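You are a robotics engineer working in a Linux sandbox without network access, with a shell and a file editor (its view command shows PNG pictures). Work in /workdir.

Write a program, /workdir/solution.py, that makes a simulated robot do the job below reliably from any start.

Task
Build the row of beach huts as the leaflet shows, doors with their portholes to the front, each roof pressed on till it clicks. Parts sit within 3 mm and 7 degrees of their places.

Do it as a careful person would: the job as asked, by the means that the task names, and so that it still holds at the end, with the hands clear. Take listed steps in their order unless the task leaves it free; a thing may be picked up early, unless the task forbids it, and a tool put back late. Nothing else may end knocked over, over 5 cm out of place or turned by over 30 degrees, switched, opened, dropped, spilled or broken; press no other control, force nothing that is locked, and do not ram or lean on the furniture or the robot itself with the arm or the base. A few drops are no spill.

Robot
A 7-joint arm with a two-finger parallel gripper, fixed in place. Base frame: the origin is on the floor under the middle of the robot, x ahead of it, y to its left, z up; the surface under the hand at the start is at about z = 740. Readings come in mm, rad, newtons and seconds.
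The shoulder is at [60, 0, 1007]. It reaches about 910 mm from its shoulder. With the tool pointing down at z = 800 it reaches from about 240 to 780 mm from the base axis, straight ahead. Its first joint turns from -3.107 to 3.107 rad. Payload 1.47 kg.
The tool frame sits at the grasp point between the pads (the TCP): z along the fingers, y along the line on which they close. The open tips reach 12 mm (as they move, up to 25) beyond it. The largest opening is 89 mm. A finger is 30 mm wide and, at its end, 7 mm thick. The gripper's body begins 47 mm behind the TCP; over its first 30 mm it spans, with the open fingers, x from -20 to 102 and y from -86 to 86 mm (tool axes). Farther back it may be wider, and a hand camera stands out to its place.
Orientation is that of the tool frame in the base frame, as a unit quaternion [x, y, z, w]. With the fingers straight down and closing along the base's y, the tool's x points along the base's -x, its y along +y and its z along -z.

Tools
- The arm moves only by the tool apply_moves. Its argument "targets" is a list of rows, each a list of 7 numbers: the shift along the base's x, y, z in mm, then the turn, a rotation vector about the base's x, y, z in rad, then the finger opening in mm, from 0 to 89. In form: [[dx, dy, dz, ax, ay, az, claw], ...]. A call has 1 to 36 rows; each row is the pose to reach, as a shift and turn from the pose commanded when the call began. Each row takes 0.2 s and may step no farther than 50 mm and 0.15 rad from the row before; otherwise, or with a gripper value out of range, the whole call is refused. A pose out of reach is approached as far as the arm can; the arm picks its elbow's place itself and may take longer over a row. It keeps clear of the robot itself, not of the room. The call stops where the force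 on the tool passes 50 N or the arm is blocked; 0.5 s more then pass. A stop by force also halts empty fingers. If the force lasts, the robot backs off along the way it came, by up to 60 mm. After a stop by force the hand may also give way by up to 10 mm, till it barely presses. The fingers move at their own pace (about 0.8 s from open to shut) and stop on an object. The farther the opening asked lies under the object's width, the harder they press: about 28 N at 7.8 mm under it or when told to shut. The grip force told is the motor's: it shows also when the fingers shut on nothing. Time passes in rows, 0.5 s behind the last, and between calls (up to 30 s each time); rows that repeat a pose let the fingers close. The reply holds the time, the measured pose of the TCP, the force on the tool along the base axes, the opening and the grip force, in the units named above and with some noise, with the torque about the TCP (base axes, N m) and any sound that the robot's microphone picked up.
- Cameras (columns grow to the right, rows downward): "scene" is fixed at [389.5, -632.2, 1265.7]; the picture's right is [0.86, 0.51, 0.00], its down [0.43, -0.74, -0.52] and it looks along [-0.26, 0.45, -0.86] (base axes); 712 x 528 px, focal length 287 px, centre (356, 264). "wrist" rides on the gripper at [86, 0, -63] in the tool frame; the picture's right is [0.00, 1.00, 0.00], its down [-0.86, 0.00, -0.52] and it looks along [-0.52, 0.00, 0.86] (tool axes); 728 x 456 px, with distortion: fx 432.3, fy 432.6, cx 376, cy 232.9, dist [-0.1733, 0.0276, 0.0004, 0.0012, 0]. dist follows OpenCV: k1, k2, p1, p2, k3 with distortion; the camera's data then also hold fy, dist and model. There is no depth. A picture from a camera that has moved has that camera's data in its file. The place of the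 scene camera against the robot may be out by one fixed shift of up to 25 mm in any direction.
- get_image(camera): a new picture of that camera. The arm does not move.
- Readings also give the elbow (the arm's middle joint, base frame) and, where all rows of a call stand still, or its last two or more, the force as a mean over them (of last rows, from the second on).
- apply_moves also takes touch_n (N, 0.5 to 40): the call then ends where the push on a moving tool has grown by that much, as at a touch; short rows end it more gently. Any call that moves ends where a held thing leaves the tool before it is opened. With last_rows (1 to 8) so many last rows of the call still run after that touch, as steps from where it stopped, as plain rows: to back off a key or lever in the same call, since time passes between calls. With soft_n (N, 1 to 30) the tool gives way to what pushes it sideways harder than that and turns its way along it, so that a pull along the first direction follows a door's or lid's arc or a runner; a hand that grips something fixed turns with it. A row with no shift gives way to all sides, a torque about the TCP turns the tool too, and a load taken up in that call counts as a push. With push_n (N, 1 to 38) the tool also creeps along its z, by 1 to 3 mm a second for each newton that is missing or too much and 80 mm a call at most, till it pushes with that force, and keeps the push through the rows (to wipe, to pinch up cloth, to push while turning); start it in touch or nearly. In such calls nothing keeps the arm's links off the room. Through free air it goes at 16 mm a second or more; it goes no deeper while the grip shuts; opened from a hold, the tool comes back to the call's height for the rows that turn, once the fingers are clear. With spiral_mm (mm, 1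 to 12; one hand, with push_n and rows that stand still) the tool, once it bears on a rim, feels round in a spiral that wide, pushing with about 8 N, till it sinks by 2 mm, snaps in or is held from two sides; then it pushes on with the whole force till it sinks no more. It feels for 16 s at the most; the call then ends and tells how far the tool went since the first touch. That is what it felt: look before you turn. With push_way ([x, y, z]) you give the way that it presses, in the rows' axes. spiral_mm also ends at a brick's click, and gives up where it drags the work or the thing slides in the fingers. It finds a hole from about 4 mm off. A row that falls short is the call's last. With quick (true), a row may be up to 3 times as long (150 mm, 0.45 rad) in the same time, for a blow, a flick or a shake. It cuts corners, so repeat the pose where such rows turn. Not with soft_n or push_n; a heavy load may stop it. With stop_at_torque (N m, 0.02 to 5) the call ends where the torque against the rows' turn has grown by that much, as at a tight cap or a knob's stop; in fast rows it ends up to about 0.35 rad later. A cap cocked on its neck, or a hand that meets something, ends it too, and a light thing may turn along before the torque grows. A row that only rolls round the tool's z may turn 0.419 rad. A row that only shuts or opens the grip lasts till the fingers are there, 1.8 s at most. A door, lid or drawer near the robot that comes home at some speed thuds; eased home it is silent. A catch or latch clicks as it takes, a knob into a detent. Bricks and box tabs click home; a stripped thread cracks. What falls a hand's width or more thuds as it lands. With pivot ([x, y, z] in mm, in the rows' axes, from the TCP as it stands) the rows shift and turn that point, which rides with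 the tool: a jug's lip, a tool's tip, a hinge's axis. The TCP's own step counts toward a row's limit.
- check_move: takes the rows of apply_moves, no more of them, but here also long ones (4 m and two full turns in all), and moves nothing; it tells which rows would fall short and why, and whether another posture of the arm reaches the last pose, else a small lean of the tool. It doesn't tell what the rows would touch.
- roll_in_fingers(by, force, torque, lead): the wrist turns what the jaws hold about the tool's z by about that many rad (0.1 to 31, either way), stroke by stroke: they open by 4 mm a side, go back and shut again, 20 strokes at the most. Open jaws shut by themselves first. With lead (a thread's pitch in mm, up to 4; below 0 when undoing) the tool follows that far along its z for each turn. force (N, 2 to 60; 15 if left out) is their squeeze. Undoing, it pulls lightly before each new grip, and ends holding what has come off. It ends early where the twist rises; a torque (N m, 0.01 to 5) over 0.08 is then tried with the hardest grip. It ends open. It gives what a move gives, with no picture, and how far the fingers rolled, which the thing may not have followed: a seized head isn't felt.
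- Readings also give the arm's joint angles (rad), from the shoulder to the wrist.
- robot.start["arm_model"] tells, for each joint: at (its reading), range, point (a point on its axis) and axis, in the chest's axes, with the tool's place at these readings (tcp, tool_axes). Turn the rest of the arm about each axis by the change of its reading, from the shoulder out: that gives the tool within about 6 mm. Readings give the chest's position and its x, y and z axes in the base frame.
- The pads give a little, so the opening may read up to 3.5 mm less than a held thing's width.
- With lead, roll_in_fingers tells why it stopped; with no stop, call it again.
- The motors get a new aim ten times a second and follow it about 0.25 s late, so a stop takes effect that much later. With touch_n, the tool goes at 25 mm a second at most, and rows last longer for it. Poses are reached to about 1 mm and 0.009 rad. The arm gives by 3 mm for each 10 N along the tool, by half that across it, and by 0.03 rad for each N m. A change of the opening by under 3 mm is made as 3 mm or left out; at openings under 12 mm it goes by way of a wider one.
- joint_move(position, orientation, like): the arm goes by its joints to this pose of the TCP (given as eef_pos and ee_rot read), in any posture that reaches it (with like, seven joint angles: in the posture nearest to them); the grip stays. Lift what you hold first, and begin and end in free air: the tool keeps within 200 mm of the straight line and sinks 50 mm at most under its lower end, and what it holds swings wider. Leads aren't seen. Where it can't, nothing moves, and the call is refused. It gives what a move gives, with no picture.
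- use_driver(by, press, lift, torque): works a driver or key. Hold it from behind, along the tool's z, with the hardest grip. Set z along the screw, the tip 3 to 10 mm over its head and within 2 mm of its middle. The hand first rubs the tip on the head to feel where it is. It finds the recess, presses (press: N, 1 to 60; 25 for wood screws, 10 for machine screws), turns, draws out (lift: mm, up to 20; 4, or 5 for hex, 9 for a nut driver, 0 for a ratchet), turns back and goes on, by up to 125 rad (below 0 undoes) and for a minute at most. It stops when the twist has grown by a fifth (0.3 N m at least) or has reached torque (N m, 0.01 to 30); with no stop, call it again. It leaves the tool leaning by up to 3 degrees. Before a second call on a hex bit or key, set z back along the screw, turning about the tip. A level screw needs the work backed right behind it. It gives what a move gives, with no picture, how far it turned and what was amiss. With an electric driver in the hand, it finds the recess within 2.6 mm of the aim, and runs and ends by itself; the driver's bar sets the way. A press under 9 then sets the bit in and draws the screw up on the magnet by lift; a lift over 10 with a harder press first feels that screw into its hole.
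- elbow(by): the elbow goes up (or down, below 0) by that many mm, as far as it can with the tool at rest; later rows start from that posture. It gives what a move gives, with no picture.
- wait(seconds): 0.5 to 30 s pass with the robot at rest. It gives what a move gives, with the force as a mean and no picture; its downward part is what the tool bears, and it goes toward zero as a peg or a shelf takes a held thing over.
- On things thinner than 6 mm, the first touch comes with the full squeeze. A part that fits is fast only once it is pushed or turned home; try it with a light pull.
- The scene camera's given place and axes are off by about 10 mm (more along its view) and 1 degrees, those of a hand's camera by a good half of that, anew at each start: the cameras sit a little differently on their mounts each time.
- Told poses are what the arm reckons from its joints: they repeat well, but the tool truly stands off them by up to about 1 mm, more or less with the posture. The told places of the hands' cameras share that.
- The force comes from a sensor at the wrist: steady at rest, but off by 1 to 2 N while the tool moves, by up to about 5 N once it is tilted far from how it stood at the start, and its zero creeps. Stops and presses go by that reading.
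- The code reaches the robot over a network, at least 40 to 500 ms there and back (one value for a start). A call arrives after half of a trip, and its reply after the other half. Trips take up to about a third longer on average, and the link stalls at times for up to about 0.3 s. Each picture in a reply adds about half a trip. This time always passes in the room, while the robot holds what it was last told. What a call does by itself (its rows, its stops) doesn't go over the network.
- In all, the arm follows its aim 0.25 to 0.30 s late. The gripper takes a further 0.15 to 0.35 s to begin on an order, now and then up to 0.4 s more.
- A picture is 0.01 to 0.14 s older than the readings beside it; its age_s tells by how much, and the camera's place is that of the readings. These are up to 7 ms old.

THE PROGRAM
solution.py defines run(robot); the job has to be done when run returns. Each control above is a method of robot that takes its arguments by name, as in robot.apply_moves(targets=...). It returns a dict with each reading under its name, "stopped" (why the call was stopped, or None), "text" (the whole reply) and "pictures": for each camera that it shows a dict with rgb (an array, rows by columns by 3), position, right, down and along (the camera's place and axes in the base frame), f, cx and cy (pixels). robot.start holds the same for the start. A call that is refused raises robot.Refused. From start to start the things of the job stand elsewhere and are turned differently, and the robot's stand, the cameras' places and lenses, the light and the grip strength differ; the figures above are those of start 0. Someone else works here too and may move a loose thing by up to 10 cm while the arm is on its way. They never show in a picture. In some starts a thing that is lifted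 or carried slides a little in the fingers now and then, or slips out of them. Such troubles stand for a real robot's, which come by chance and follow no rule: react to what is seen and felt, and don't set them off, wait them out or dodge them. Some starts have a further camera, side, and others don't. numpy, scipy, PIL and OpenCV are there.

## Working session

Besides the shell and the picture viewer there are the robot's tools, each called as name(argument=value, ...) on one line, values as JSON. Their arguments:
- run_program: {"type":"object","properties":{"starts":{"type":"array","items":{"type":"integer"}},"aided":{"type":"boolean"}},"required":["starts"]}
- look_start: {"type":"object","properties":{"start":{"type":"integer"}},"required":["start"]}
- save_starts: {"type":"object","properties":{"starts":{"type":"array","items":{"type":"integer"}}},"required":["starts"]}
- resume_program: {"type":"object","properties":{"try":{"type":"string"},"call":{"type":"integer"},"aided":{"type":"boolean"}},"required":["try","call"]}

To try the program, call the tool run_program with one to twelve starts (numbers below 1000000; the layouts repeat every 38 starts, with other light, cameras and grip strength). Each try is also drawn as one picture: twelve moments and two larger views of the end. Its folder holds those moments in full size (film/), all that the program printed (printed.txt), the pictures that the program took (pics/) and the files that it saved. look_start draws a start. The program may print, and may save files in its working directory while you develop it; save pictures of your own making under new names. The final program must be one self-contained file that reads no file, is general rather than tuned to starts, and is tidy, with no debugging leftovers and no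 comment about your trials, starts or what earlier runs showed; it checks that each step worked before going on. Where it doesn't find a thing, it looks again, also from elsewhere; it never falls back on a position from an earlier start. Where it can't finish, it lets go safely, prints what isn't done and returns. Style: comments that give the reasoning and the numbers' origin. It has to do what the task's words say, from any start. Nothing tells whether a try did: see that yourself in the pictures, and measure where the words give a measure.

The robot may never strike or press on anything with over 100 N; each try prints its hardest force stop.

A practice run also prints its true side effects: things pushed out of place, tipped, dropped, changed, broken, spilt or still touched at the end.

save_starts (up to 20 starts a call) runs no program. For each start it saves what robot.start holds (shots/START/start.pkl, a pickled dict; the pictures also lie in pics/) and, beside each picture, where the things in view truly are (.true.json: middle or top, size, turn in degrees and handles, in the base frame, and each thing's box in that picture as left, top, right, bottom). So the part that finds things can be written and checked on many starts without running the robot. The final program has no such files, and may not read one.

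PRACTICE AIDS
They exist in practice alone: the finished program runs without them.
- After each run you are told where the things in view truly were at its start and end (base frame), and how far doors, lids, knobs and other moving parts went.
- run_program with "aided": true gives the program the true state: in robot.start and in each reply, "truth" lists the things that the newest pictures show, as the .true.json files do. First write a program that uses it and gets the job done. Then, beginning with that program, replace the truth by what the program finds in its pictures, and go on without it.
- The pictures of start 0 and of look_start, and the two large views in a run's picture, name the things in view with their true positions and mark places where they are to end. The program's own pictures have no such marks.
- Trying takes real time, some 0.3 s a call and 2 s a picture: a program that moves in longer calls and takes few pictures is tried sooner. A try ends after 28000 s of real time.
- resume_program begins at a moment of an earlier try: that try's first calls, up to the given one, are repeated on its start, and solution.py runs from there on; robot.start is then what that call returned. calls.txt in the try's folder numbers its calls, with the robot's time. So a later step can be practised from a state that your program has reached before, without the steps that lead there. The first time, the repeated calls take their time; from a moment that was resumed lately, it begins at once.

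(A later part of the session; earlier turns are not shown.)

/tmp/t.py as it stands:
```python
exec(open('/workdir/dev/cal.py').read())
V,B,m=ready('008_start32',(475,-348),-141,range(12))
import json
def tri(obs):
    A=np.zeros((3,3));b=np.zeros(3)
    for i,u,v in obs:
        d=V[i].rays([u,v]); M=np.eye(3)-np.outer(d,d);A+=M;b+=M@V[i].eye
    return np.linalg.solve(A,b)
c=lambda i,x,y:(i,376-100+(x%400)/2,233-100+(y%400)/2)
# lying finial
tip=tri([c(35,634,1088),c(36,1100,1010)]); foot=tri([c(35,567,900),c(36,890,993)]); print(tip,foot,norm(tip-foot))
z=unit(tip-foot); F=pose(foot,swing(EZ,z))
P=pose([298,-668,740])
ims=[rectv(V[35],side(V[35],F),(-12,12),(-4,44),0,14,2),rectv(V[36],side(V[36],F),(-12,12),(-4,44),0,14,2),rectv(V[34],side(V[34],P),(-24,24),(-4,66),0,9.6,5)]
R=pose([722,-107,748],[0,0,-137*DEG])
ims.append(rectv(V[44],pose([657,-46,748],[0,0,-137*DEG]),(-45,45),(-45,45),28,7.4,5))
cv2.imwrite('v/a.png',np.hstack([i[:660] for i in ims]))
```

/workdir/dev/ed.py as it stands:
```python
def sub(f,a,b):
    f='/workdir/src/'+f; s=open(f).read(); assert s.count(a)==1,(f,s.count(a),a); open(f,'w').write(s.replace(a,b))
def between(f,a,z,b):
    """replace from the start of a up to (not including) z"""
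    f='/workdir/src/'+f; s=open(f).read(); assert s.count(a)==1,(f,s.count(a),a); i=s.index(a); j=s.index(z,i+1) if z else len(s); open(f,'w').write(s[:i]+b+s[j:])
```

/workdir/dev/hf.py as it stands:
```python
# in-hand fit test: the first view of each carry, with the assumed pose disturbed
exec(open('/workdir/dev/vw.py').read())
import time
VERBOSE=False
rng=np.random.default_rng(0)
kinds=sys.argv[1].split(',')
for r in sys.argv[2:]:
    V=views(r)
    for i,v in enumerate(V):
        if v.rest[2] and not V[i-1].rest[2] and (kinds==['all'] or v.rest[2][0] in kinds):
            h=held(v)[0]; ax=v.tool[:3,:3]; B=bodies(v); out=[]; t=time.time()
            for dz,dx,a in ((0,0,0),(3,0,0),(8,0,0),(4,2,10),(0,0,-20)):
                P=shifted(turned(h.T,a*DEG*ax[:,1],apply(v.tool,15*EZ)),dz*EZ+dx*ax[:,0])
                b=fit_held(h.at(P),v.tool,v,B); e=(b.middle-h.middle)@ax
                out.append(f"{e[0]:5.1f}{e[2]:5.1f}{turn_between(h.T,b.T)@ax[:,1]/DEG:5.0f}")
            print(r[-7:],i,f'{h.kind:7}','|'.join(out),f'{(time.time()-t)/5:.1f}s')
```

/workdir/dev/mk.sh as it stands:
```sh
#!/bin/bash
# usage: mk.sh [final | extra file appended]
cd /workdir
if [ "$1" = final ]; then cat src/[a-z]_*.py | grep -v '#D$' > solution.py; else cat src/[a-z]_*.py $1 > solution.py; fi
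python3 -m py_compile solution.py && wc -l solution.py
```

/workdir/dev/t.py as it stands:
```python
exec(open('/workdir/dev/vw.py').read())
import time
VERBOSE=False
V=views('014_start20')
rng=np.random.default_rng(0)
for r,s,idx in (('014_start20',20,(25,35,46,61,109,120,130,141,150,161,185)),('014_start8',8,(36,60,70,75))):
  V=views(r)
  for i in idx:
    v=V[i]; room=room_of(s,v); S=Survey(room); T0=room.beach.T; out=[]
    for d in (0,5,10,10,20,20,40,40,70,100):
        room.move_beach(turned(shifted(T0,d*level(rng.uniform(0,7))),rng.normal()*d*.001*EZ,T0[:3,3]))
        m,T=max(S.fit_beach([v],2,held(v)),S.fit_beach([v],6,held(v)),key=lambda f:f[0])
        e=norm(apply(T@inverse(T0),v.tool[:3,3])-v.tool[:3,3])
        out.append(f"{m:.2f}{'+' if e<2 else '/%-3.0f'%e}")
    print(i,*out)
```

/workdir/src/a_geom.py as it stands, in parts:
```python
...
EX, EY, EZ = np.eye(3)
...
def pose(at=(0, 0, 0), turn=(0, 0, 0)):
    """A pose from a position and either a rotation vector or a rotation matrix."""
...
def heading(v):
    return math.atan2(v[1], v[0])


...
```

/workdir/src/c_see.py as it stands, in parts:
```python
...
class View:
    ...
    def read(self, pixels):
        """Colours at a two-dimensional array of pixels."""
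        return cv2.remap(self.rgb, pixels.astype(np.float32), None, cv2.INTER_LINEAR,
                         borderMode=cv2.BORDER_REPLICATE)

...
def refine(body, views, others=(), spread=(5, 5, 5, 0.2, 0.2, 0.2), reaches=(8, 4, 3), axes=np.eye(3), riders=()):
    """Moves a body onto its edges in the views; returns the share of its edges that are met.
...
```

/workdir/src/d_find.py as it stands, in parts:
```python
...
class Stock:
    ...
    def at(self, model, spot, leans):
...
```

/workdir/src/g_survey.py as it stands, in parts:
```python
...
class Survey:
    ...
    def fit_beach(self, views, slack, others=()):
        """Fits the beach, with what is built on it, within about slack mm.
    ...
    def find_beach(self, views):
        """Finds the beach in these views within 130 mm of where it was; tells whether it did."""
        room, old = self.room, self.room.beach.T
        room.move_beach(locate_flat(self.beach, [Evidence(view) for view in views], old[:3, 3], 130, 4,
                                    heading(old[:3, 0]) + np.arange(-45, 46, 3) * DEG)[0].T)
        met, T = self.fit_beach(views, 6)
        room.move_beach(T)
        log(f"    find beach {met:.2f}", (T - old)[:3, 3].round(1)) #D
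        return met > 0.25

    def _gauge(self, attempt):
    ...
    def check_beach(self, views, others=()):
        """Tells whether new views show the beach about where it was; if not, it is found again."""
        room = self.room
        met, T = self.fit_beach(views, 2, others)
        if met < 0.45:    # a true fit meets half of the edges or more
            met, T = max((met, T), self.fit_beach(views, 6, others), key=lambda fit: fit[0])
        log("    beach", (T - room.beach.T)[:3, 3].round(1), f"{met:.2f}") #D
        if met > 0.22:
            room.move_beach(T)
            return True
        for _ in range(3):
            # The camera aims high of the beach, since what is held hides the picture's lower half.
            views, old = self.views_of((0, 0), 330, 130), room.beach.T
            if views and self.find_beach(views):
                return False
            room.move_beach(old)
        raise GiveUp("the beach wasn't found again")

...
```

```bash
cd /workdir && export OMP_NUM_THREADS=1 OPENBLAS_NUM_THREADS=1 && python3 - <<'E'
exec(open('/workdir/dev/ed.py').read())
between('g_survey.py','    def fit_beach','    def find_beach','''    def fit_beach(self, views, slack, others=()):
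        """Fits the beach, with what is built on it, within about slack mm.

        Returns the share of edges met and the pose. The long edges fit wherever the beach stands
        along them, so those along it and those across it are counted apart, and the worse is told.
        """
        beach, *built = (body.at(body.T) for body in (self.room.beach, *self.room.built))
        refine(beach, views, others, (slack, slack, 0.3, 1e-4, 1e-4, slack / 150), (4 * slack, 2 * slack, 4, 3),
               beach.T[:3, :3], built)
        motion, met = beach.edges
        weight = np.minimum(abs(motion[:, :2]), 1.5)
        return (met @ weight / (weight.sum(0) + 1)).min(), pose(beach.T[:3, 3], heading(beach.T[:3, 0]) * EZ)

''')
E
sed -i '/^room=room_of(20,V\[0+40\])/d; /^for i in (72,90,103):/,+2d' dev/t.py; python3 dev/t.py | awk '{printf "%s: %s |",$1,$2; m=0; for(i=3;i<=NF;i++) if($i !~ /\+/){split($i,a,"/"); if(a[1]>m){m=a[1];w=$i}}; printf " %s;  ",w}'
```

```text
25: 0.43+ | 0.17/22;  35: 0.39+ | 0.07/42;  46: 0.49+ | 0.15/11;  61: 0.37+ | 0.10/13;  109: 0.29+ | 0.12/13;  120: 0.28+ | 0.13/3;  130: 0.38+ | 0.15/15;  141: 0.44+ | 0.15/14;  150: 0.37+ | 0.08/35;  161: 0.33+ | 0.15/3;  185: 0.27+ | 0.10/44;  36: 0.32+ | 0.14/13;  60: 0.34+ | 0.06/17;  70: 0.33+ | 0.12/14;  75: 0.27+ | 0.10/14;  
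```

```bash
cd /workdir && python3 - <<'E'
exec(open('/workdir/dev/ed.py').read())
sub('g_survey.py','if met > 0.22:','if met > 0.2:')
sub('g_survey.py','return met > 0.25\n','return met > 0.2\n')
sub('g_survey.py','if met < 0.45:    # a true fit meets half of the edges or more','if met < 0.3:    # a true fit meets 0.25 to 0.5 of the edges, a false one under 0.18')
E
sh dev/mk.sh; cat > dev/chk.py <<'E'
# judges a run's last pictures is done by eye; this only notes the state of the work
E
```

```text
2261 solution.py
```

run_program(starts=[8,9,0,15])

```text
start 8: the program ran to its end; ended at 1355 s after 622 calls; force stops 0; side effects: none; picture: runs/015_start8/film.png
truly, at the start (base frame, mm): model beach middle [387.0, -368.0, 756.0], turned -137.0 degrees; red beach hut middle [511.0, -166.0, 774.0], turned -132.0 degrees; yellow hut door middle [187.0, -513.0, 775.0], turned -135.0 degrees; finial middle [-50.0, -586.0, 758.0], turned 29.0 degrees; yellow beach hut middle [563.0, 23.0, 774.0], turned -132.0 degrees; blue hut door middle [230.0, -555.0, 775.0], turned -135.0 degrees; finial middle [120.0, -488.0, 770.0], turned -135.0 degrees; green beach hut middle [446.0, -108.0, 774.0], turned -132.0 degrees; red hut door middle [138.0, -562.0, 775.0], turned -135.0 degrees; finial middle [88.0, -520.0, 770.0], turned -135.0 degrees; blue beach hut middle [504.0, -43.0, 774.0], turned -132.0 degrees; green hut door middle [180.0, -605.0, 775.0], turned -135.0 degrees; finial middle [85.0, -582.0, 768.0], turned 49.0 degrees; rowing boat middle [132.0, -294.0, 751.0], turned 103.0 degrees; gull post middle [57.0, -688.0, 776.0], turned 43.0 degrees; parasol middle [277.0, -595.0, 770.0], turned -82.0 degrees
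truly, at the end (base frame, mm): model beach middle [387.0, -368.0, 756.0], turned -137.0 degrees; red beach hut middle [495.0, -322.0, 786.0], turned -137.0 degrees; finial middle [495.0, -322.0, 843.0], turned 84.0 degrees; yellow beach hut middle [441.0, -372.0, 786.0], turned -137.0 degrees; finial middle [441.0, -372.0, 843.0], turned -108.0 degrees; green beach hut middle [386.0, -422.0, 786.0], turned -137.0 degrees; finial middle [386.0, -423.0, 843.0], turned -98.0 degrees; blue beach hut middle [333.0, -472.0, 786.0], turned -137.0 degrees; finial middle [126.0, -515.0, 755.0], turned -31.0 degrees; rowing boat middle [424.0, -268.0, 764.0], turned -137.0 degrees; gull post middle [268.0, -414.0, 779.0], turned -137.0 degrees; parasol middle [321.0, -364.0, 780.0], turned -77.0 degrees; lifebuoy middle [371.0, -318.0, 765.0], turned -92.0 degrees; hut roof middle [441.0, -372.0, 821.0], turned -137.0 degrees; hut roof middle [386.0, -422.0, 821.0], turned -137.0 degrees; hut roof middle [333.0, -472.0, 821.0], turned -137.0 degrees
finial: it slipped out of the fingers.
buoy: the hand was stopped on its way.
Not done: finial on the roof on the blue hut.

start 9: the program ran to its end; ended at 2383 s after 1035 calls; force stops 0; side effects: none; picture: runs/015_start9/film.png
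truly, at the start (base frame, mm): model beach middle [417.0, -333.0, 756.0], turned -137.0 degrees; red beach hut middle [553.0, -140.0, 774.0], turned -144.0 degrees; yellow hut door middle [258.0, -513.0, 775.0], turned -135.0 degrees; finial middle [228.0, -262.0, 760.0], turned 83.0 degrees; yellow beach hut middle [644.0, 34.0, 774.0], turned -144.0 degrees; blue hut door middle [300.0, -555.0, 775.0], turned -135.0 degrees; finial middle [133.0, -499.0, 768.0], turned -29.0 degrees; green beach hut middle [502.0, -69.0, 774.0], turned -144.0 degrees; red hut door middle [208.0, -562.0, 775.0], turned -135.0 degrees; finial middle [178.0, -481.0, 770.0], turned -83.0 degrees; blue beach hut middle [573.0, -18.0, 774.0], turned -144.0 degrees; green hut door middle [251.0, -605.0, 775.0], turned -135.0 degrees; finial middle [215.0, -511.0, 754.0], turned 44.0 degrees; rowing boat middle [356.0, -605.0, 751.0], turned -142.0 degrees; gull post middle [65.0, -472.0, 776.0], turned -144.0 degrees; parasol middle [35.0, -646.0, 771.0], turned -27.0 degrees
truly, at the end (base frame, mm): model beach middle [417.0, -333.0, 756.0], turned -137.0 degrees; red beach hut middle [525.0, -286.0, 786.0], turned -137.0 degrees; yellow hut door middle [511.0, -271.0, 785.0], turned -137.0 degrees; finial middle [417.0, -387.0, 843.0], turned 44.0 degrees; yellow beach hut middle [471.0, -337.0, 786.0], turned -137.0 degrees; blue hut door middle [458.0, -322.0, 785.0], turned -137.0 degrees; finial middle [471.0, -337.0, 843.0], turned 21.0 degrees; green beach hut middle [417.0, -388.0, 786.0], turned -136.0 degrees; red hut door middle [403.0, -372.0, 785.0], turned -136.0 degrees; finial middle [525.0, -286.0, 843.0], turned -52.0 degrees; blue beach hut middle [363.0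, -438.0, 786.0], turned -136.0 degrees; green hut door middle [349.0, -423.0, 785.0], turned -136.0 degrees; finial middle [541.0, -75.0, 754.0], turned -152.0 degrees; rowing boat middle [454.0, -233.0, 764.0], turned -137.0 degrees; gull post middle [298.0, -379.0, 779.0], turned -137.0 degrees; parasol middle [352.0, -330.0, 780.0], turned -17.0 degrees
roof: the fingers didn't close on it.
finial: the hand was stopped on its way.
finial: the hand was stopped on its way.
finial: the hand was stopped on its way.
finial: the hand was stopped on its way.
finial: the hand was stopped on its way.
finial: the hand was stopped on its way.
finial: the hand was stopped on its way.
boat: the hand was stopped on its way.
Not done: finial on the roof on the blue hut.

start 0: the program ran to its end; ended at 1976 s after 845 calls; force stops 0; side effects: hut gull on the floor; picture: runs/015_start0/film.png
truly, at the start (base frame, mm): model beach middle [435.0, -499.0, 756.0], turned -126.0 degrees; red beach hut middle [544.0, -259.0, 774.0], turned -176.0 degrees; yellow hut door middle [228.0, -624.0, 775.0], turned -135.0 degrees; finial middle [40.0, -742.0, 768.0], turned 86.0 degrees; yellow beach hut middle [605.0, -61.0, 774.0], turned -132.0 degrees; blue hut door middle [271.0, -666.0, 775.0], turned -135.0 degrees; finial middle [179.0, -636.0, 768.0], turned 55.0 degrees; green beach hut middle [487.0, -192.0, 774.0], turned -132.0 degrees; red hut door middle [179.0, -673.0, 775.0], turned -135.0 degrees; finial middle [85.0, -633.0, 768.0], turned -26.0 degrees; blue beach hut middle [546.0, -127.0, 774.0], turned -132.0 degrees; green hut door middle [222.0, -716.0, 775.0], turned -135.0 degrees; finial middle [98.0, -663.0, 770.0], turned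 -135.0 degrees; rowing boat middle [-62.0, -676.0, 753.0], turned 43.0 degrees; gull post middle [161.0, -544.0, 766.0], turned 2.0 degrees; parasol middle [37.0, -559.0, 770.0], turned 136.0 degrees
truly, at the end (base frame, mm): model beach middle [435.0, -499.0, 756.0], turned -126.0 degrees; red beach hut middle [532.0, -433.0, 786.0], turned -126.0 degrees; finial middle [489.0, -493.0, 843.0], turned 168.0 degrees; yellow beach hut middle [489.0, -493.0, 786.0], turned -126.0 degrees; finial middle [401.0, -612.0, 843.0], turned 112.0 degrees; green beach hut middle [445.0, -552.0, 786.0], turned -126.0 degrees; finial middle [445.0, -552.0, 843.0], turned 0.0 degrees; finial middle [532.0, -433.0, 843.0], turned -33.0 degrees; rowing boat middle [453.0, -395.0, 764.0], turned -126.0 degrees; parasol middle [371.0, -508.0, 780.0], turned 114.0 degrees; lifebuoy middle [410.0, -454.0, 765.0], turned 144.0 degrees; hut roof middle [401.0, -612.0, 821.0], turned -126.0 degrees; hut roof middle [489.0, -493.0, 821.0], turned -126.0 degrees; hut roof middle [445.0, -552.0, 821.0], turned -126.0 degrees; hut roof middle [532.0, -433.0, 821.0], turned -126.0 degrees; beach hut leaflet middle [632.0, -655.0, 873.0], turned -140.0 degrees
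green door: it slipped out of the fingers.
boat: the hand was stopped on its way.
gull: the hand was stopped on its way.
Not done: gull.

start 15: the program ran to its end; ended at 2250 s after 979 calls; force stops 0; side effects: hut boat on the floor; picture: runs/015_start15/film.png
truly, at the start (base frame, mm): model beach middle [409.0, -284.0, 756.0], turned -137.0 degrees; red beach hut middle [548.0, -80.0, 774.0], turned -129.0 degrees; yellow hut door middle [260.0, -451.0, 775.0], turned -132.0 degrees; yellow beach hut middle [592.0, 111.0, 774.0], turned -129.0 degrees; blue hut door middle [305.0, -491.0, 775.0], turned -132.0 degrees; finial middle [134.0, -450.0, 768.0], turned -57.0 degrees; green beach hut middle [481.0, -26.0, 774.0], turned -129.0 degrees; red hut door middle [213.0, -503.0, 775.0], turned -132.0 degrees; finial middle [200.0, -480.0, 768.0], turned 87.0 degrees; blue beach hut middle [536.0, 43.0, 774.0], turned -129.0 degrees; green hut door middle [258.0, -543.0, 775.0], turned -132.0 degrees; rowing boat middle [11.0, -563.0, 753.0], turned -51.0 degrees; gull post middle [50.0, -395.0, 748.0], turned 90.0 degrees; parasol middle [96.0, -635.0, 770.0], turned 72.0 degrees; lifebuoy middle [188.0, -239.0, 745.0], turned -54.0 degrees; hut roof middle [604.0, -12.0, 762.0], turned -129.0 degrees
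truly, at the end (base frame, mm): model beach middle [362.0, -242.0, 756.0], turned -136.0 degrees; red beach hut middle [469.0, -194.0, 786.0], turned -136.0 degrees; yellow hut door middle [456.0, -180.0, 785.0], turned -136.0 degrees; finial middle [363.0, -297.0, 843.0], turned 65.0 degrees; yellow beach hut middle [416.0, -245.0, 786.0], turned -136.0 degrees; blue hut door middle [402.0, -231.0, 785.0], turned -136.0 degrees; finial middle [469.0, -195.0, 843.0], turned -11.0 degrees; green beach hut middle [363.0, -296.0, 786.0], turned -136.0 degrees; red hut door middle [349.0, -282.0, 785.0], turned -136.0 degrees; finial middle [416.0, -245.0, 843.0], turned 134.0 degrees; blue beach hut middle [309.0, -348.0, 786.0], turned -136.0 degrees; green hut door middle [296.0, -333.0, 785.0], turned -136.0 degrees; finial middle [309.0, -348.0, 843.0], turned 161.0 degrees; rowing boat middle [142.0, -472.0, 11.0], turned -63.0 degrees; gull post middle [244.0, -291.0, 779.0], turned -137.0 degrees; parasol middle [296.0, -240.0, 780.0], turned 104.0 degrees
boat: the hand was stopped on its way.
Not done: boat.
```

```bash
cd /workdir && for s in 8 9 0 15; do echo == $s; python3 dev/lg.py 015_start$s | awk 'NF>7 || $0 ~ /ASIDE|t[3-9]|t1[0-9]|!!/ || $0 !~ / 0\/0 /' | grep -v "hut 0/0\|roof 0/0 v[0-9]* t1\|door 0/0 v[0-9]* t1" | cut -c1-210; done
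```

```text
== 8
158 finial 11/20 v83 t1 s2 b0.41 in-1.6
171 finial 0/0 v88 t1 s2 b0.35 in0.5
184 finial 0/0 v93 t1 s2 b0.37 in9.2 in-0.9
198 finial 0/0 v98 t0 s0  stopped in row 4: the held thing left the tool;  !!it slipped out of the fingers found finial [291. -69. -7.] 90 2.0 0.5 found finial [290. -69. -7.] 90 2.2 0.52 found finial [290. -69
210 boat 0/0 v109 t1 s2 b0.33 in0.6
221 buoy 0/0 v114 t0 s1  !!the hand was stopped on its way stopped in row 6: the held thing left the tool;  free: it slipped out of the fingers found buoy [-335. -64. -7.] 0 2.3 0.65
230 parasol 0/0 v120 t1 s2 b0.37 in-0.3
241 gull 10/10 v125 t1 s2 b0.41 in-1.3
252 buoy 0/0 v130 t1 s2 b0.4 in-0.7
== 9
135 roof 0/0 v76 t0 s0  !!the fingers didn't close on it found roof [-333. 47. 2.] 0 1.7 0.52
175 finial 0/0 v92 t1 s2 b0.4 in0.2
188 finial 0/0 v97 t1 s2 b0.34 in-0.1
201 finial 0/0 v102 t3 s2  in0.2
216 finial ASIDE 0/0 v107 t0 s1 
221 finial 60/30 v111 t0 s2  !!the hand was stopped on its way
229 finial 60/30 v119 t0 s2  !!the hand was stopped on its way S0.4
237 finial 60/30 v127 t0 s2  !!the hand was stopped on its way S0.4 S-0.1
245 finial 60/30 v135 t0 s2  !!the hand was stopped on its way
253 finial 60/30 v143 t0 s2  !!the hand was stopped on its way
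261 finial 60/30 v151 t0 s2  !!the hand was stopped on its way
269 finial 60/30 v159 t0 s2  !!the hand was stopped on its way
277 parasol 0/0 v167 t1 s2 b0.32 in-0.1
288 gull 20/20 v172 t1 s2 b0.36 in-1.3
299 buoy 30/30 v177 t1 s2 b0.33 in-0.7
310 boat aside boat ASIDE 0/0 v182 t0 s1 
315 boat aside boat ASIDE 70/20 v186 t0 s1 
320 boat 21/70 v190 t0 s2  !!the hand was stopped on its way
329 boat 0/0 v198 t1 s2 b0.34 in3.6 in0.3
== 0
88 green door 10/10 v58 t0 s0  stopped in row 3: the held thing left the tool;  !!it slipped out of the fingers found green door [301. -46. 15.] 6 2.4 0.56
96 green door 6/0 v63 t1 s2 b0.33 in-1.6
168 finial 0/0 v89 t3 s2 b0.39 in-0.1
183 finial 10/10 v94 t1 s2 b0.35 low way fell short [-1.68 1.29 0.13 0.41 0.04 in-1.5
197 finial 0/0 v99 t1 s2 b0.33 in0.2
210 finial 0/0 v104 t1 s2 b0.35 in0.0
223 buoy 0/0 v109 t1 s2 b0.35 in0.0
234 parasol 0/0 v114 t1 s2 b0.24 in0.2
245 boat 19/70 v119 t0 s2  !!the hand was stopped on its way
253 boat 0/0 v127 t1 s2 b0.39 in0.3
264 gull 44/30 v132 t0 s1  !!the hand was stopped on its way free: the hand was stopped on its way found gull [-190. 244. -13.] 90 0.8 0.24 found gull [-193. 228. -14.] 90 1.1 0.27 found gull [-199. 220. -10.] 
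== 15
64 blue door 0/0 v54 t3 s2 b0.41 in-1.3
79 red door 0/0 v59 t3 s2 b0.38 in-0.9
163 finial 0/0 v89 t1 s2 b0.37 in-0.4
176 finial 0/0 v94 t3 s2 b0.38 in0.0
191 finial 0/0 v99 t1 s3 b0.36 in0.2
207 finial 0/90 v105 t3 s2 b0.32 in0.0
222 buoy 10/10 v110 t1 s2 b0.24 in-0.0
233 parasol 0/0 v115 t1 s2 b0.36 in-0.5
244 boat aside boat ASIDE 28/60 v120 t0 s1  !!the hand was stopped on its way free: the hand was stopped on its way
270 gull aside gull ASIDE 25/70 v173 t0 s1 
275 gull 20/20 v177 t1 s2 b0.37 in-1.2 low way fell short [-0.98 -0.81 0.45 2.73 0.3
```

```bash
cd /workdir; wc -l src/*.py; cat src/f_room.py
```

```text
   158 src/a_geom.py
   220 src/b_kit.py
   231 src/c_see.py
   285 src/d_find.py
   224 src/e_arm.py
   173 src/f_room.py
   291 src/g_survey.py
   227 src/h_plan.py
   225 src/i_build.py
   227 src/j_job.py
  2261 total
# ----------------------------------------------------------------------------------------
# The room: what stands where, and getting about in it
# ----------------------------------------------------------------------------------------


def clearance(solids, bodies, cap=12.0):
    """The least gap between bodies and each set of balls in solids, told up to cap."""
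    flat = solids.reshape(-1, 4)
    gap = np.full(len(flat), cap)
    low, high = (flat[:, :3] - flat[:, 3:]).min(0) - cap, (flat[:, :3] + flat[:, 3:]).max(0) + cap
    for body in bodies:
        corners = apply(body.T, body.shape.all)
        a, b = corners.min(0), corners.max(0)
        if (a < high).all() and (b > low).all():
            near = np.flatnonzero((abs(flat[:, :3] - (a + b) / 2) - (b - a) / 2).max(1) < flat[:, 3] + cap)
            gap[near] = np.minimum(gap[near], body.distance(flat[near, :3]) - flat[near, 3])
    return gap.reshape(solids.shape[:-1]).min(-1)


LOG = [] #D
class Room:
    """The things as they were last seen, and the arm among them."""

    def __init__(self, robot):
        self.arm = Arm(robot)
        self.table = 740.0    # its height as the task tells it, until it has been felt
        self.balance = None
        self.beach = self.leaflet = None
        self.trays, self.loose, self.built = [], [], []
        self.held = None      # a Body, posed in the tool's frame

    @property
    def furniture(self):
        return [b for b in (self.beach, self.leaflet, *self.trays) if b]

    @property
    def bodies(self):
        return self.furniture + self.built + self.loose

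    def view(self, show_held=False):
        """A new picture from the wrist camera; what the hand holds is masked unless it is asked for."""
        arm = self.arm
        picture = arm.picture()
        balance = table_tone(picture)
        if self.balance is None:
            self.balance = balance
        view = View(picture, (0, 0, 4.7) if self.balance is None else self.balance, arm.mount)
        view.own_balance = balance
        view.blinds = [Body("finger", FINGER, arm.T @ T) for T in finger_poses(arm.opening)]
        if self.held and not show_held:
            view.blinds.append(self.held.at(arm.T @ self.held.T))
        LOG.append((view, arm.T, CALLS[0], [(b.kind, b.colour, b.T) for b in self.bodies], self.held and (self.held.kind, self.held.colour, self.held.T))) #D
        return view

    def move_beach(self, T):
        """Notes that the beach stands at T, and what is built on it with it."""
        change, self.beach.T = T @ inverse(self.beach.T), T
        for body in self.built:
            body.T = change @ body.T

    def ground(self, part):
        """Lifts a part out of the table or a tray, into which a fit may have sunk it a little."""
        corners, floor = apply(part.T, part.shape.all), self.table
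        low = corners[corners[:, 2].argmin()]
        for tray in self.trays:
            if (abs(apply(inverse(tray.T), low)) < (133, 128, 3)).all():
                floor = tray.T[2, 3]
        part.T = shifted(part.T, max(0, floor - low[2]) * EZ)

    def load(self):
        """Balls round the hand and what it holds, in the tool's frame."""
        hand = hand_balls(round(self.arm.opening))
        hand = np.vstack([hand[hand[:, 3] == 0][::7] + (0, 0, 0, 3), hand[hand[:, 3] > 0]])
        if self.held is None:
            return hand
        return np.vstack([hand, balls(apply(self.held.T, self.held.shape.skin[::15]), 3)])

    def room_at(self, poses, load, joints=(), cap=30.0):
        """The least gap between anything and the load at these poses, or the arm at these joints."""
        solid = np.vstack([moved(T, load) for T in poses] + [self.arm.kinematics.forearm(q) for q in joints])
        return min(clearance(solid, self.bodies, cap), (solid[:, 2] - solid[:, 3]).min() - self.table)

    def travel(self, T, q):
        """Takes the tool to T, a pose in free air, in the posture q; tells whether it got there."""
        arm, load = self.arm, self.load()
        way = self._low_way(T, q, load)
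        if way:
            if arm.follow(way, 45):
                return False
            if arm.is_at(T):
                return True
            log("    low way fell short", arm.joints, q) #D
        # joint_move may sink by 50 mm, so it is begun and ended that far over the things.
        ceiling = 50 + max(apply(b.T, b.shape.all)[:, 2].max() for b in self.bodies if b is not self.leaflet)

        def raised(P):
            solid = moved(P, load)
            return shifted(P, max(0, ceiling - (solid[:, 2] - solid[:, 3]).min()) * EZ)

        if raised(arm.T)[2, 3] > arm.T[2, 3] + 3 and arm.line(raised(arm.T)):
            return False
        for stops in self._routes(raised(T), q, load):
            if all(arm.jump(*stop) for stop in stops):
                return not arm.line(T)
        return False

    def _low_way(self, T, q, load):
        """Poses that lead to T 20 mm over the things with the elbow as it is; None if that won't do."""
        arm, kinematics = self.arm, self.arm.kinematics
        (end,), (margin,) = kinematics.solve(T, [np.r_[q[:2], arm.joints[2], q[3:]]])
        change = abs(end - arm.joints)
        if margin < 0.15 or change[4] > 1.2 or min(end[5], arm.joints[5]) < 0.3 < change[5] + change[4]:
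            return None
        count = 3 + int(max(norm(T[:3, 3] - arm.T[:3, 3]) / 35, change.max() / 0.12))
        joints = np.linspace(arm.joints, end, count)
        poses = kinematics.forward(joints)[0]
        poses[:, 2, 3] = np.linspace(arm.T[2, 3], T[2, 3], count)
        poses[0], poses[-1] = arm.T, T
        if self.room_at([], load, joints[::3]) < 12:
            return None
        if self.room_at(poses, load) > min(21, self.room_at([arm.T, T], load)) - 1:
            return list(poses[1:])
        for height in max(arm.T[2, 3], T[2, 3]) + np.array([0, 20, 40, 70, 100]):
            poses[:, 2, 3] = height
            if self.room_at(poses, load) > 20:
                return [poses[0], *poses, poses[-1], T]    # a pose given twice keeps its corner from being cut
        return None

    def _routes(self, T, q, load):
        """Lists of (pose, joints) that lead to T clear of the leaflet, the most direct first."""
        kinematics = self.arm.kinematics

        def stop(P, like, radius=np.inf):
            out = (P[:3, 3] - kinematics.shoulder) * (1, 1, 0)
            for back in max(0, norm(out) - radius) + np.array([0, 20, 50]):
                Q = shifted(P, -back * unit(out))
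                joints, margin = kinematics.solve(Q, [like])
                if margin[0] > 0.02:
                    break
            return Q, joints[0]

        end = stop(T, q)
        for radius, first, last in ((0, 0, 0), (450, 1, 0), (450, 0, 1), (450, 1, 1), (330, 1, 1)):
            stops = [stop(self.arm.T, self.arm.joints, radius)] * first + [stop(T, q, radius)] * last + [end]
            joints = [self.arm.joints] + [s[1] for s in stops]
            way = np.vstack([np.linspace(a, b, 14)[1:] for a, b in zip(joints, joints[1:])])
            ends = min(self.room_at([P], load, [j]) for P, j in (end, (self.arm.T, self.arm.joints)))
            if self.room_at(kinematics.forward(way)[0], load, way[::3]) > min(25, ends - 5):
                yield stops

    def look_at(self, point, yaw, distance, lean=0.0):
        """A view of a point towards about that yaw, or None; the tool leans out where reach is short."""
        load, options = self.load(), []
        across = np.cross(unit((point - self.arm.kinematics.shoulder) * (1, 1, 0)), EZ)
        for turn, tilt in itertools.product((0, 15, -15, 30, -30, 50, -50), (0, 12, 24, 36, -12)):
            R = pose(turn=tilt * DEG * across) @ pose(turn=pointing_down(yaw + turn * DEG)) @ pose(turn=-lean * EY)
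            options.append((abs(turn) / 30 + abs(tilt) / 15, (R @ CAMERA)[:3, :3]))
        found = []
        for cost, R in sorted(options, key=lambda o: o[0]):
            if found and cost > min(f[0] for f in found):
                break
            for back in range(0, 100, 20):
                T = pose(point - (distance + back) * R[:, 2], R) @ inverse(CAMERA)
                if self.room_at([T], load) > 20:
                    found += [(cost + back / 50 + c, T, q) for c, q in self.arm.kinematics.postures(T)[:1]
                              if self.room_at([], load, [q]) > 20]
                    break
        for _, T, q in sorted(found, key=lambda f: f[0])[:2]:
            if self.travel(T, q):
                return self.view()
        return None
```

```bash
cd /workdir; python3 dev/lg.py 015_start9 221-232; echo; python3 dev/lg.py 015_start9 316-324; echo; python3 dev/lg.py 015_start0 258-275; echo; python3 dev/lg.py 015_start15 238-252
```

```text
221 finial on the roof on the blue hut: cost 6.7 tilts 60/30 w13.0 rise 6 call 494 view 111
222  seen finial [0.1 0.2 -0.4] [0 0 -0] 2.5 0.53
223  grip 12.9 13.0 [-0.2 -3.1 3 ] [-0.1 0.2 -0.3]
224  MISHAP finial: the hand was stopped on its way call 510 view 113
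225  held [0.2 0.1 -0.1] 0.0 2.2 0.64* | [0.1 0.1 -0.8] -0.0 2.2 0.58 | [0.1 0.1 -0.7] -0.0 2.2 0.48 | 
226  held [0 0 -0] 0.0 0.6 0.45* | [-0 -0 -0.1] 0.0 0.6 0.38 | [-0.1 -0 -0.3] 0.1 0.6 0.28 | 
227  seen finial [0 0 0] [-0 -0 0.1] 2.4 0.52
228  seen finial [0.1 0.3 0 ] [0 0 -0.1] 2.4 0.42
229 finial on the roof on the blue hut: cost 6.7 tilts 60/30 w13.0 rise 6 call 533 view 119
230  seen finial [-0.1 -0 0.4] [0 0 -0] 2.5 0.51
231  grip 12.9 13.0 [-0.1 -3.1 3.1] [-0 -0.6 0.2]
232  MISHAP finial: the hand was stopped on its way call 549 view 121

316  seen boat [-0 -0.1 -1.2] [0 0 -0.2] 2.9 0.37
317  grip 59.2 58.7 [0.4 -2.7 5.4] [0.1 0.4 0.4]
318  held [-0.4 -0.3 -0.3] 0.0 2.4 0.67* | [-0.2 -0.3 -0.4] 0.0 2.4 0.58 | [-1.2 -0.3 -0.1] -0.2 2.3 0.54 | 
319  seen boat [-1 0 -0.5] [0.6 -2.6 0.3] 2.7 0.49
320 boat: cost 6.6 tilts 21/70 w58.7 rise 0 call 892 view 190
321  seen boat [-0.5 0.6 -0.6] [0 -0 -0.4] 2.5 0.45
322  grip 59.2 58.7 [-0.1 -1.7 2.1] [0 0.4 0.1]
323  MISHAP boat: the hand was stopped on its way call 907 view 192
324  held [-0 0.2 -0.3] -0.2 1.1 0.53* | [0 0.2 -0.3] -0.1 1.1 0.45 | [-0 0.2 -0.4] -1.3 1.1 0.37 | 

258  held [0 0 0] 0.1 2.2 0.71* | [0 0 0.1] 0.1 2.2 0.64 | [0.1 0 0 ] 0.3 2.2 0.54 | 
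259  beach [-0.1 -0.2 0.2] 0.47
260  tap [0 0] left 1.7 of 8.0 [1.5 0.7 0.7] [0.1 0.2]
261  in: left 0.3 [0.8 2.3 4.6]
262  seen boat [0.2 0.1 -0.2] [0 0.1 -0.1] 2.4 0.57
263  sits [-0.2 0.1 -0.2] [0 0.1 -0.1]
264 gull: cost 5.0 tilts 44/30 w14.0 rise 0 call 592 view 132
265  seen gull [0 -0.2 -0.8] [-0 -0 0.6] 2.1 0.36
266  grip 14.0 14.0 [0.9 -0.3 0.7] [0.1 -0.1 0.1]
267  MISHAP gull: the hand was stopped on its way call 608 view 134
268  held [0.1 0.3 0 ] 0.0 2.8 0.61* | [0 0.3 0.3] 0.0 2.8 0.53 | [-0.8 0.2 -0.4] 10.7 2.9 0.47 | 
269  free: the hand was stopped on its way
270  ! None ['heard: thud'] [0.8 0.1 0.3] 22.0 616
271  seen gull [-1.4 1.1 -0.6] [-0 -0 -7.2] 0.4 0.04
272 missing gull
273 missing gull
274 missing gull
275 missing gull

238  held [0 0 -0] 0.0 1.1 0.46* | [0 0 -0] 0.0 1.1 0.39 | [0.1 -0 -0 ] 0.1 1.1 0.29 | 
239  beach [-0.2 0.1 0.2] 0.36
240  tap [0 0] left 4.6 of 10.0 [0.7 0.6 -0.2] [-0.5 0.2]
241  in: left -0.5 [0.2 1.2 2.7]
242  seen parasol [-0.4 -0.2 0.1] [0 -0.1 -0 ] 2.4 0.61
243  sits [-0.4 0.1 0.1] [0 -0.1 0 ]
244 boat aside boat: cost 4.5 tilts 28/60 w58.7 rise 0 call 551 view 120
245  seen boat [-0.3 0.5 0.2] [0 -0.1 -0.1] 2.5 0.50
246  grip 59.3 58.7 [-0.1 0.4 -0.8] [0.1 -0.1 -0 ]
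247  MISHAP boat: the hand was stopped on its way call 565 view 122
248  held [0 0.1 -0.5] -0.0 1.9 0.52* | [0.1 0.1 -0.5] -0.1 1.9 0.45 | [-0.2 0.1 -0.7] -4.2 2.0 0.43 | 
249  free: the hand was stopped on its way
250  ! None ['heard: thud, thud'] [0 0.1 -0.7] 67.3 574
251  seen gull [0.1 -0.6 -0.2] [0 -0 -0.4] 2.6 0.45
252  seen boat [-0.2 0.1 -0.5] [0 0 1.9] -1.9 0.05
```

```bash
cd /workdir; cat src/e_arm.py
```

```text
# ----------------------------------------------------------------------------------------
# The arm: its joints, the room that it takes up, and its moves
# ----------------------------------------------------------------------------------------

# The wrist camera's nominal place on the tool, from the robot's description.
CAMERA = pose((86.4, 0, -63.4), Rotation.from_matrix(
    np.array([[0, 1, 0], [-0.856, 0, -0.517], [-0.517, 0, 0.856]]).T).as_matrix())
OPEN = 89.0

# A finger: its tip at the origin, the pad's face in the plane y = 0.
FINGER = Shape([("black", box(both(15), (0, 7), (-40, 0))),
                ("black", box(both(8), (0, 13.6), (-40, -8.3)))], 3.0)


def tip_reach(opening):
    """How far the finger tips stand beyond the TCP: the fingers swing on a parallel linkage."""
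    return float(np.interp(opening, (14, 25, 40, 55, 70, 89), (25.2, 25.0, 24.1, 22.0, 18.9, 12.1)))


def finger_poses(opening):
    return [pose(turn=a * EZ) @ pose((0, opening / 2, tip_reach(opening))) for a in (0, math.pi)]


def balls(centres, radius):
    return np.c_[centres, np.full(len(centres), radius)]


def filled(xs, ys, zs, radius):
    """Balls that fill a block."""
    spans = [np.linspace(a + 0.65 * radius, b - 0.65 * radius, math.ceil((b - a) / radius) - 1)
             for a, b in (xs, ys, zs)]
    return balls(box(*spans), radius)


def moved(T, solid):
    return np.c_[apply(T, solid[:, :3]), solid[:, 3]]


HAND_BODY = np.vstack([
    filled(both(21), both(51), (-100, -47), 12), filled(both(32), both(51), (-160, -90), 18),
    filled((-54, -25), both(16), (-113, -80), 10), filled((73, 108), both(14), (-100, -55), 10),
    filled((30, 108), both(16), (-165, -95), 14), balls(np.linspace(-165 * EZ, -280 * EZ, 7), 43)])


@functools.lru_cache(None)
def hand_balls(opening):
    """The hand as rows of (x, y, z, radius) in the tool frame."""
    tip, elbow = tip_reach(opening), 48 + 0.36 * opening
    link = np.linspace((0, opening / 2 + 6, tip - 44), (0, elbow, tip - 64), 7)
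    link = np.vstack([link, np.linspace(link[-1], (0, 45, -85), 5)])
    fingers = [balls(apply(T, FINGER.skin), 0) for T in finger_poses(opening)]
    return np.vstack([*fingers, balls(link, 10), balls(link * (1, -1, 1), 10), HAND_BODY])


def pointing_down(yaw):
    """Tool axes with the fingers straight down and the camera looking towards yaw."""
    return np.array([-level(yaw), level(yaw + math.pi / 2), -EZ]).T


class Kinematics:
    """The joints as robot.start tells them."""

    def __init__(self, start):
        model = start["arm_model"]
        chest = pose(start["chest position"], np.array(start["chest axes"]).T)
        self.zero = np.array(model["at"])
        self.low, self.high = np.array(model["range"]).T
        self.points = apply(chest, model["point"])
        self.axes = unit(np.array(model["axis"]) @ chest[:3, :3].T)
        self.tool = chest @ pose(model["tcp"], Rotation.from_matrix(np.array(model["tool_axes"]).T).as_matrix())
        self.shoulder = self.points[0]

    def forward(self, q):
        """For rows of joint angles: the tool's poses, and each joint's point and axis."""
        T, points, axes = np.tile(np.eye(4), (len(q), 1, 1)), [], []
        for point, axis, angle in zip(self.points, self.axes, (q - self.zero).T[..., None, None]):
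            points.append(T[:, :3, :3] @ point + T[:, :3, 3])
            axes.append(T[:, :3, :3] @ axis)
            K = np.cross(np.eye(3), axis)
            T[:, :3, :3] = T[:, :3, :3] @ (np.eye(3) + np.sin(angle) * K + (1 - np.cos(angle)) * (K @ K))
            T[:, :3, 3] = points[-1] - T[:, :3, :3] @ point
        return T @ self.tool, np.stack(points, 1), np.stack(axes, 1)

    def solve(self, T, q):
        """Takes rows of joint angles to the pose T, with the third joint (the elbow's swivel) kept.

        Returns them with their least distance from a joint limit, below 0 where T isn't reached.
        """
        q, free = np.array(q, float), [0, 1, 3, 4, 5, 6]
        for _ in range(22):
            tool, points, axes = self.forward(q)
            miss = np.c_[(T[:3, 3] - tool[:, :3, 3]) / 300, Rotation.from_matrix(
                T[:3, :3] @ tool[:, :3, :3].transpose(0, 2, 1)).as_rotvec()]
            if norm(miss).max() < 1e-4:
                break
            J = np.concatenate([np.cross(axes, tool[:, None, :3, 3] - points) / 300, axes], 2)[:, free]
            step = np.linalg.solve(J @ J.transpose(0, 2, 1) + 1e-3 * np.eye(6), J @ miss[..., None])[..., 0]
            q[:, free] += step / np.maximum(1, abs(step).max(1) / 0.6)[:, None]
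            q[:, 3] = np.clip(q[:, 3], 0.2, 2.85)    # neither folded flat nor stretched straight
        q = (q + math.pi) % (2 * math.pi) - math.pi
        return q, np.where(norm(miss) < 2e-3, np.minimum(q - self.low, self.high - q).min(1), -1)

    def postures(self, T):
        """Joint angles that reach T with room to spare, as (cost, angles), the plainest first."""
        wrist = apply(T, -247 * EZ) - self.shoulder
        if norm(wrist) > 725:
            return []
        swivels = (0, 0.3, -0.3, 0.6, -0.6, 0.9, -0.9)
        wrists = [(0, 1.3)] + [(0, -0.8), (1.5, 1.2), (-1.5, 1.2)] * int(T[2, 2] > -0.8)
        q, margin = self.solve(T, [(heading(wrist) - 0.6 * s, 0.3, s, 1.3, roll, bend, 0)
                                   for s in swivels for roll, bend in wrists])
        cost = abs(q[:, 2]) + 0.2 * abs(q[:, 4]) + 6 * np.maximum(0, 0.35 - margin)
        return [(cost[i], q[i]) for i in cost.argsort() if margin[i] > 0.1]

    def forearm(self, q):
        """Balls round the links from the elbow to the wrist."""
        points = self.forward(q[None])[1][0]
        return balls(np.vstack([np.linspace(points[3], points[5], 9),
                                np.linspace(points[5], points[6], 4)]), 58)


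class Arm:
    """The robot's controls, with the newest readings kept.

    T is the tool's pose as the wrist camera's data tell it, since all things are measured by
    that camera; the tool's own reading stands off it by up to a millimetre. The arm comes to rest
    within half a millimetre of its aim, now on this side and now on that, so moves are reckoned
    from the aim, which follows the readings only slowly.
    """

    def __init__(self, robot):
        self.robot, self.kinematics = robot, Kinematics(robot.start)
        self.claw = OPEN
        self.mount = np.eye(4)    # from the wrist camera's told place to its true one
        self.offset = np.zeros(3)
        self.clicks = 0
        self._note(robot.start)
        self.aim = self.T

    def _note(self, reply):
        self.T = pose(reply["eef_pos"] + self.offset, Rotation.from_quat(reply["ee_rot"]).as_matrix())
        self.joints, self.opening = np.array(reply["joint angles"]), reply["gripper_width"]
        self.force = np.array(reply["force"])
        self.clicks += bool(re.search("heard:.*(snap|click)", reply["text"]))
        if "heard" in reply["text"] or (reply["stopped"] and "as was asked" not in reply["stopped"]): log("    !", reply["stopped"], re.findall("heard:.*", reply["text"]), self.force, self.opening, CALLS[0]) #D
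        return reply["stopped"]

    def _reckon(self, aim):
        if not self.is_at(aim, 2.5):
            self.aim = self.T
        elif norm(self.force) > 2.5:    # a contact holds the tool off its aim
            self.aim = aim
        else:
            self.aim = shifted(turned(aim, 0.25 * turn_between(aim, self.T), aim[:3, 3]),
                               0.25 * (self.T - aim)[:3, 3])

    def rows(self, poses, **options):
        """Runs one row for each pose; tells why the call was stopped, or None."""
        start = self.aim
        steps = [np.r_[(T - start)[:3, 3], turn_between(start, T), self.claw].tolist() for T in poses]
        stopped, aim = self._note(self.robot.apply_moves(targets=steps, **options)), poses[-1]
        if stopped or "push_n" in options:    # the aim stays on its line, as far along as the tool got
            along = unit((aim - start)[:3, 3]) if stopped else start[:3, 2]
            aim = shifted(aim, along * (along @ (self.T - aim)[:3, 3]))
        self._reckon(aim)
        return stopped

    def follow(self, poses, pace=35.0, **options):
        """Goes straight from pose to pose, by pace mm a row at most; tells why it was stopped, or None."""
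        way = [self.aim]
        for T in poses:
            last = way[-1]
            step = np.r_[(T - last)[:3, 3], turn_between(last, T)]
            count = math.ceil(max(norm(step[:3]) / pace, norm(step[3:]) / 0.13, 1))
            way += [shifted(turned(last, s * step[3:], last[:3, 3]), s * step[:3])
                    for s in np.arange(1, count + 1) / count]
        way = way[1:] + way[-1:] * (0 if options else 2)    # two rows more let the arm settle
        while way:
            # A call's turns are rotation vectors, which must stay short of half a turn.
            batch = list(itertools.takewhile(lambda T: norm(turn_between(self.aim, T)) < 2.6, way[:36]))
            stopped = self.rows(batch, **options)
            way = way[len(batch):]
            if stopped or not self.is_at(batch[-1], 2.5) and way:
                return stopped or "fell short"
        return None

    def line(self, T, pace=35.0):
        return self.follow([T], pace)

    def shift(self, by, pace=35.0):
        return self.line(shifted(self.aim, by), pace)

    def creep(self, T, speed=3.5, touch=3.0):
        """Goes to T at so many mm a second, but stops at a touch; tells whether there was one."""
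        return bool(self.follow([T], 0.2 * speed, touch_n=touch))

    def press(self, force):
        self.rows([self.aim] * 8, push_n=force, soft_n=2)

    def jump(self, T, q):
        """Goes to T by the joints; tells whether it got there."""
        try:
            self._note(self.robot.joint_move(
                position=(T[:3, 3] - self.offset).tolist(), like=q.tolist(),
                orientation=Rotation.from_matrix(T[:3, :3]).as_quat().tolist()))
        except self.robot.Refused:
            return False
        self._reckon(T)
        return self.is_at(T, 8)

    def is_at(self, T, within=4.0):
        return norm((self.T - T)[:3, 3]) < within and norm(turn_between(self.T, T)) < 0.01 * within

    def grip(self, claw):
        self.claw = float(np.clip(claw, 0, OPEN))
        self.rows([self.aim] * 3)

    def picture(self):
        picture = self.robot.get_image(camera="wrist")["pictures"]["wrist"]
        T = camera_pose(picture) @ inverse(CAMERA)
        change = (T - self.T)[:3, 3]
        self.T, self.aim, self.offset = T, shifted(self.aim, change), self.offset + change
        return picture
```

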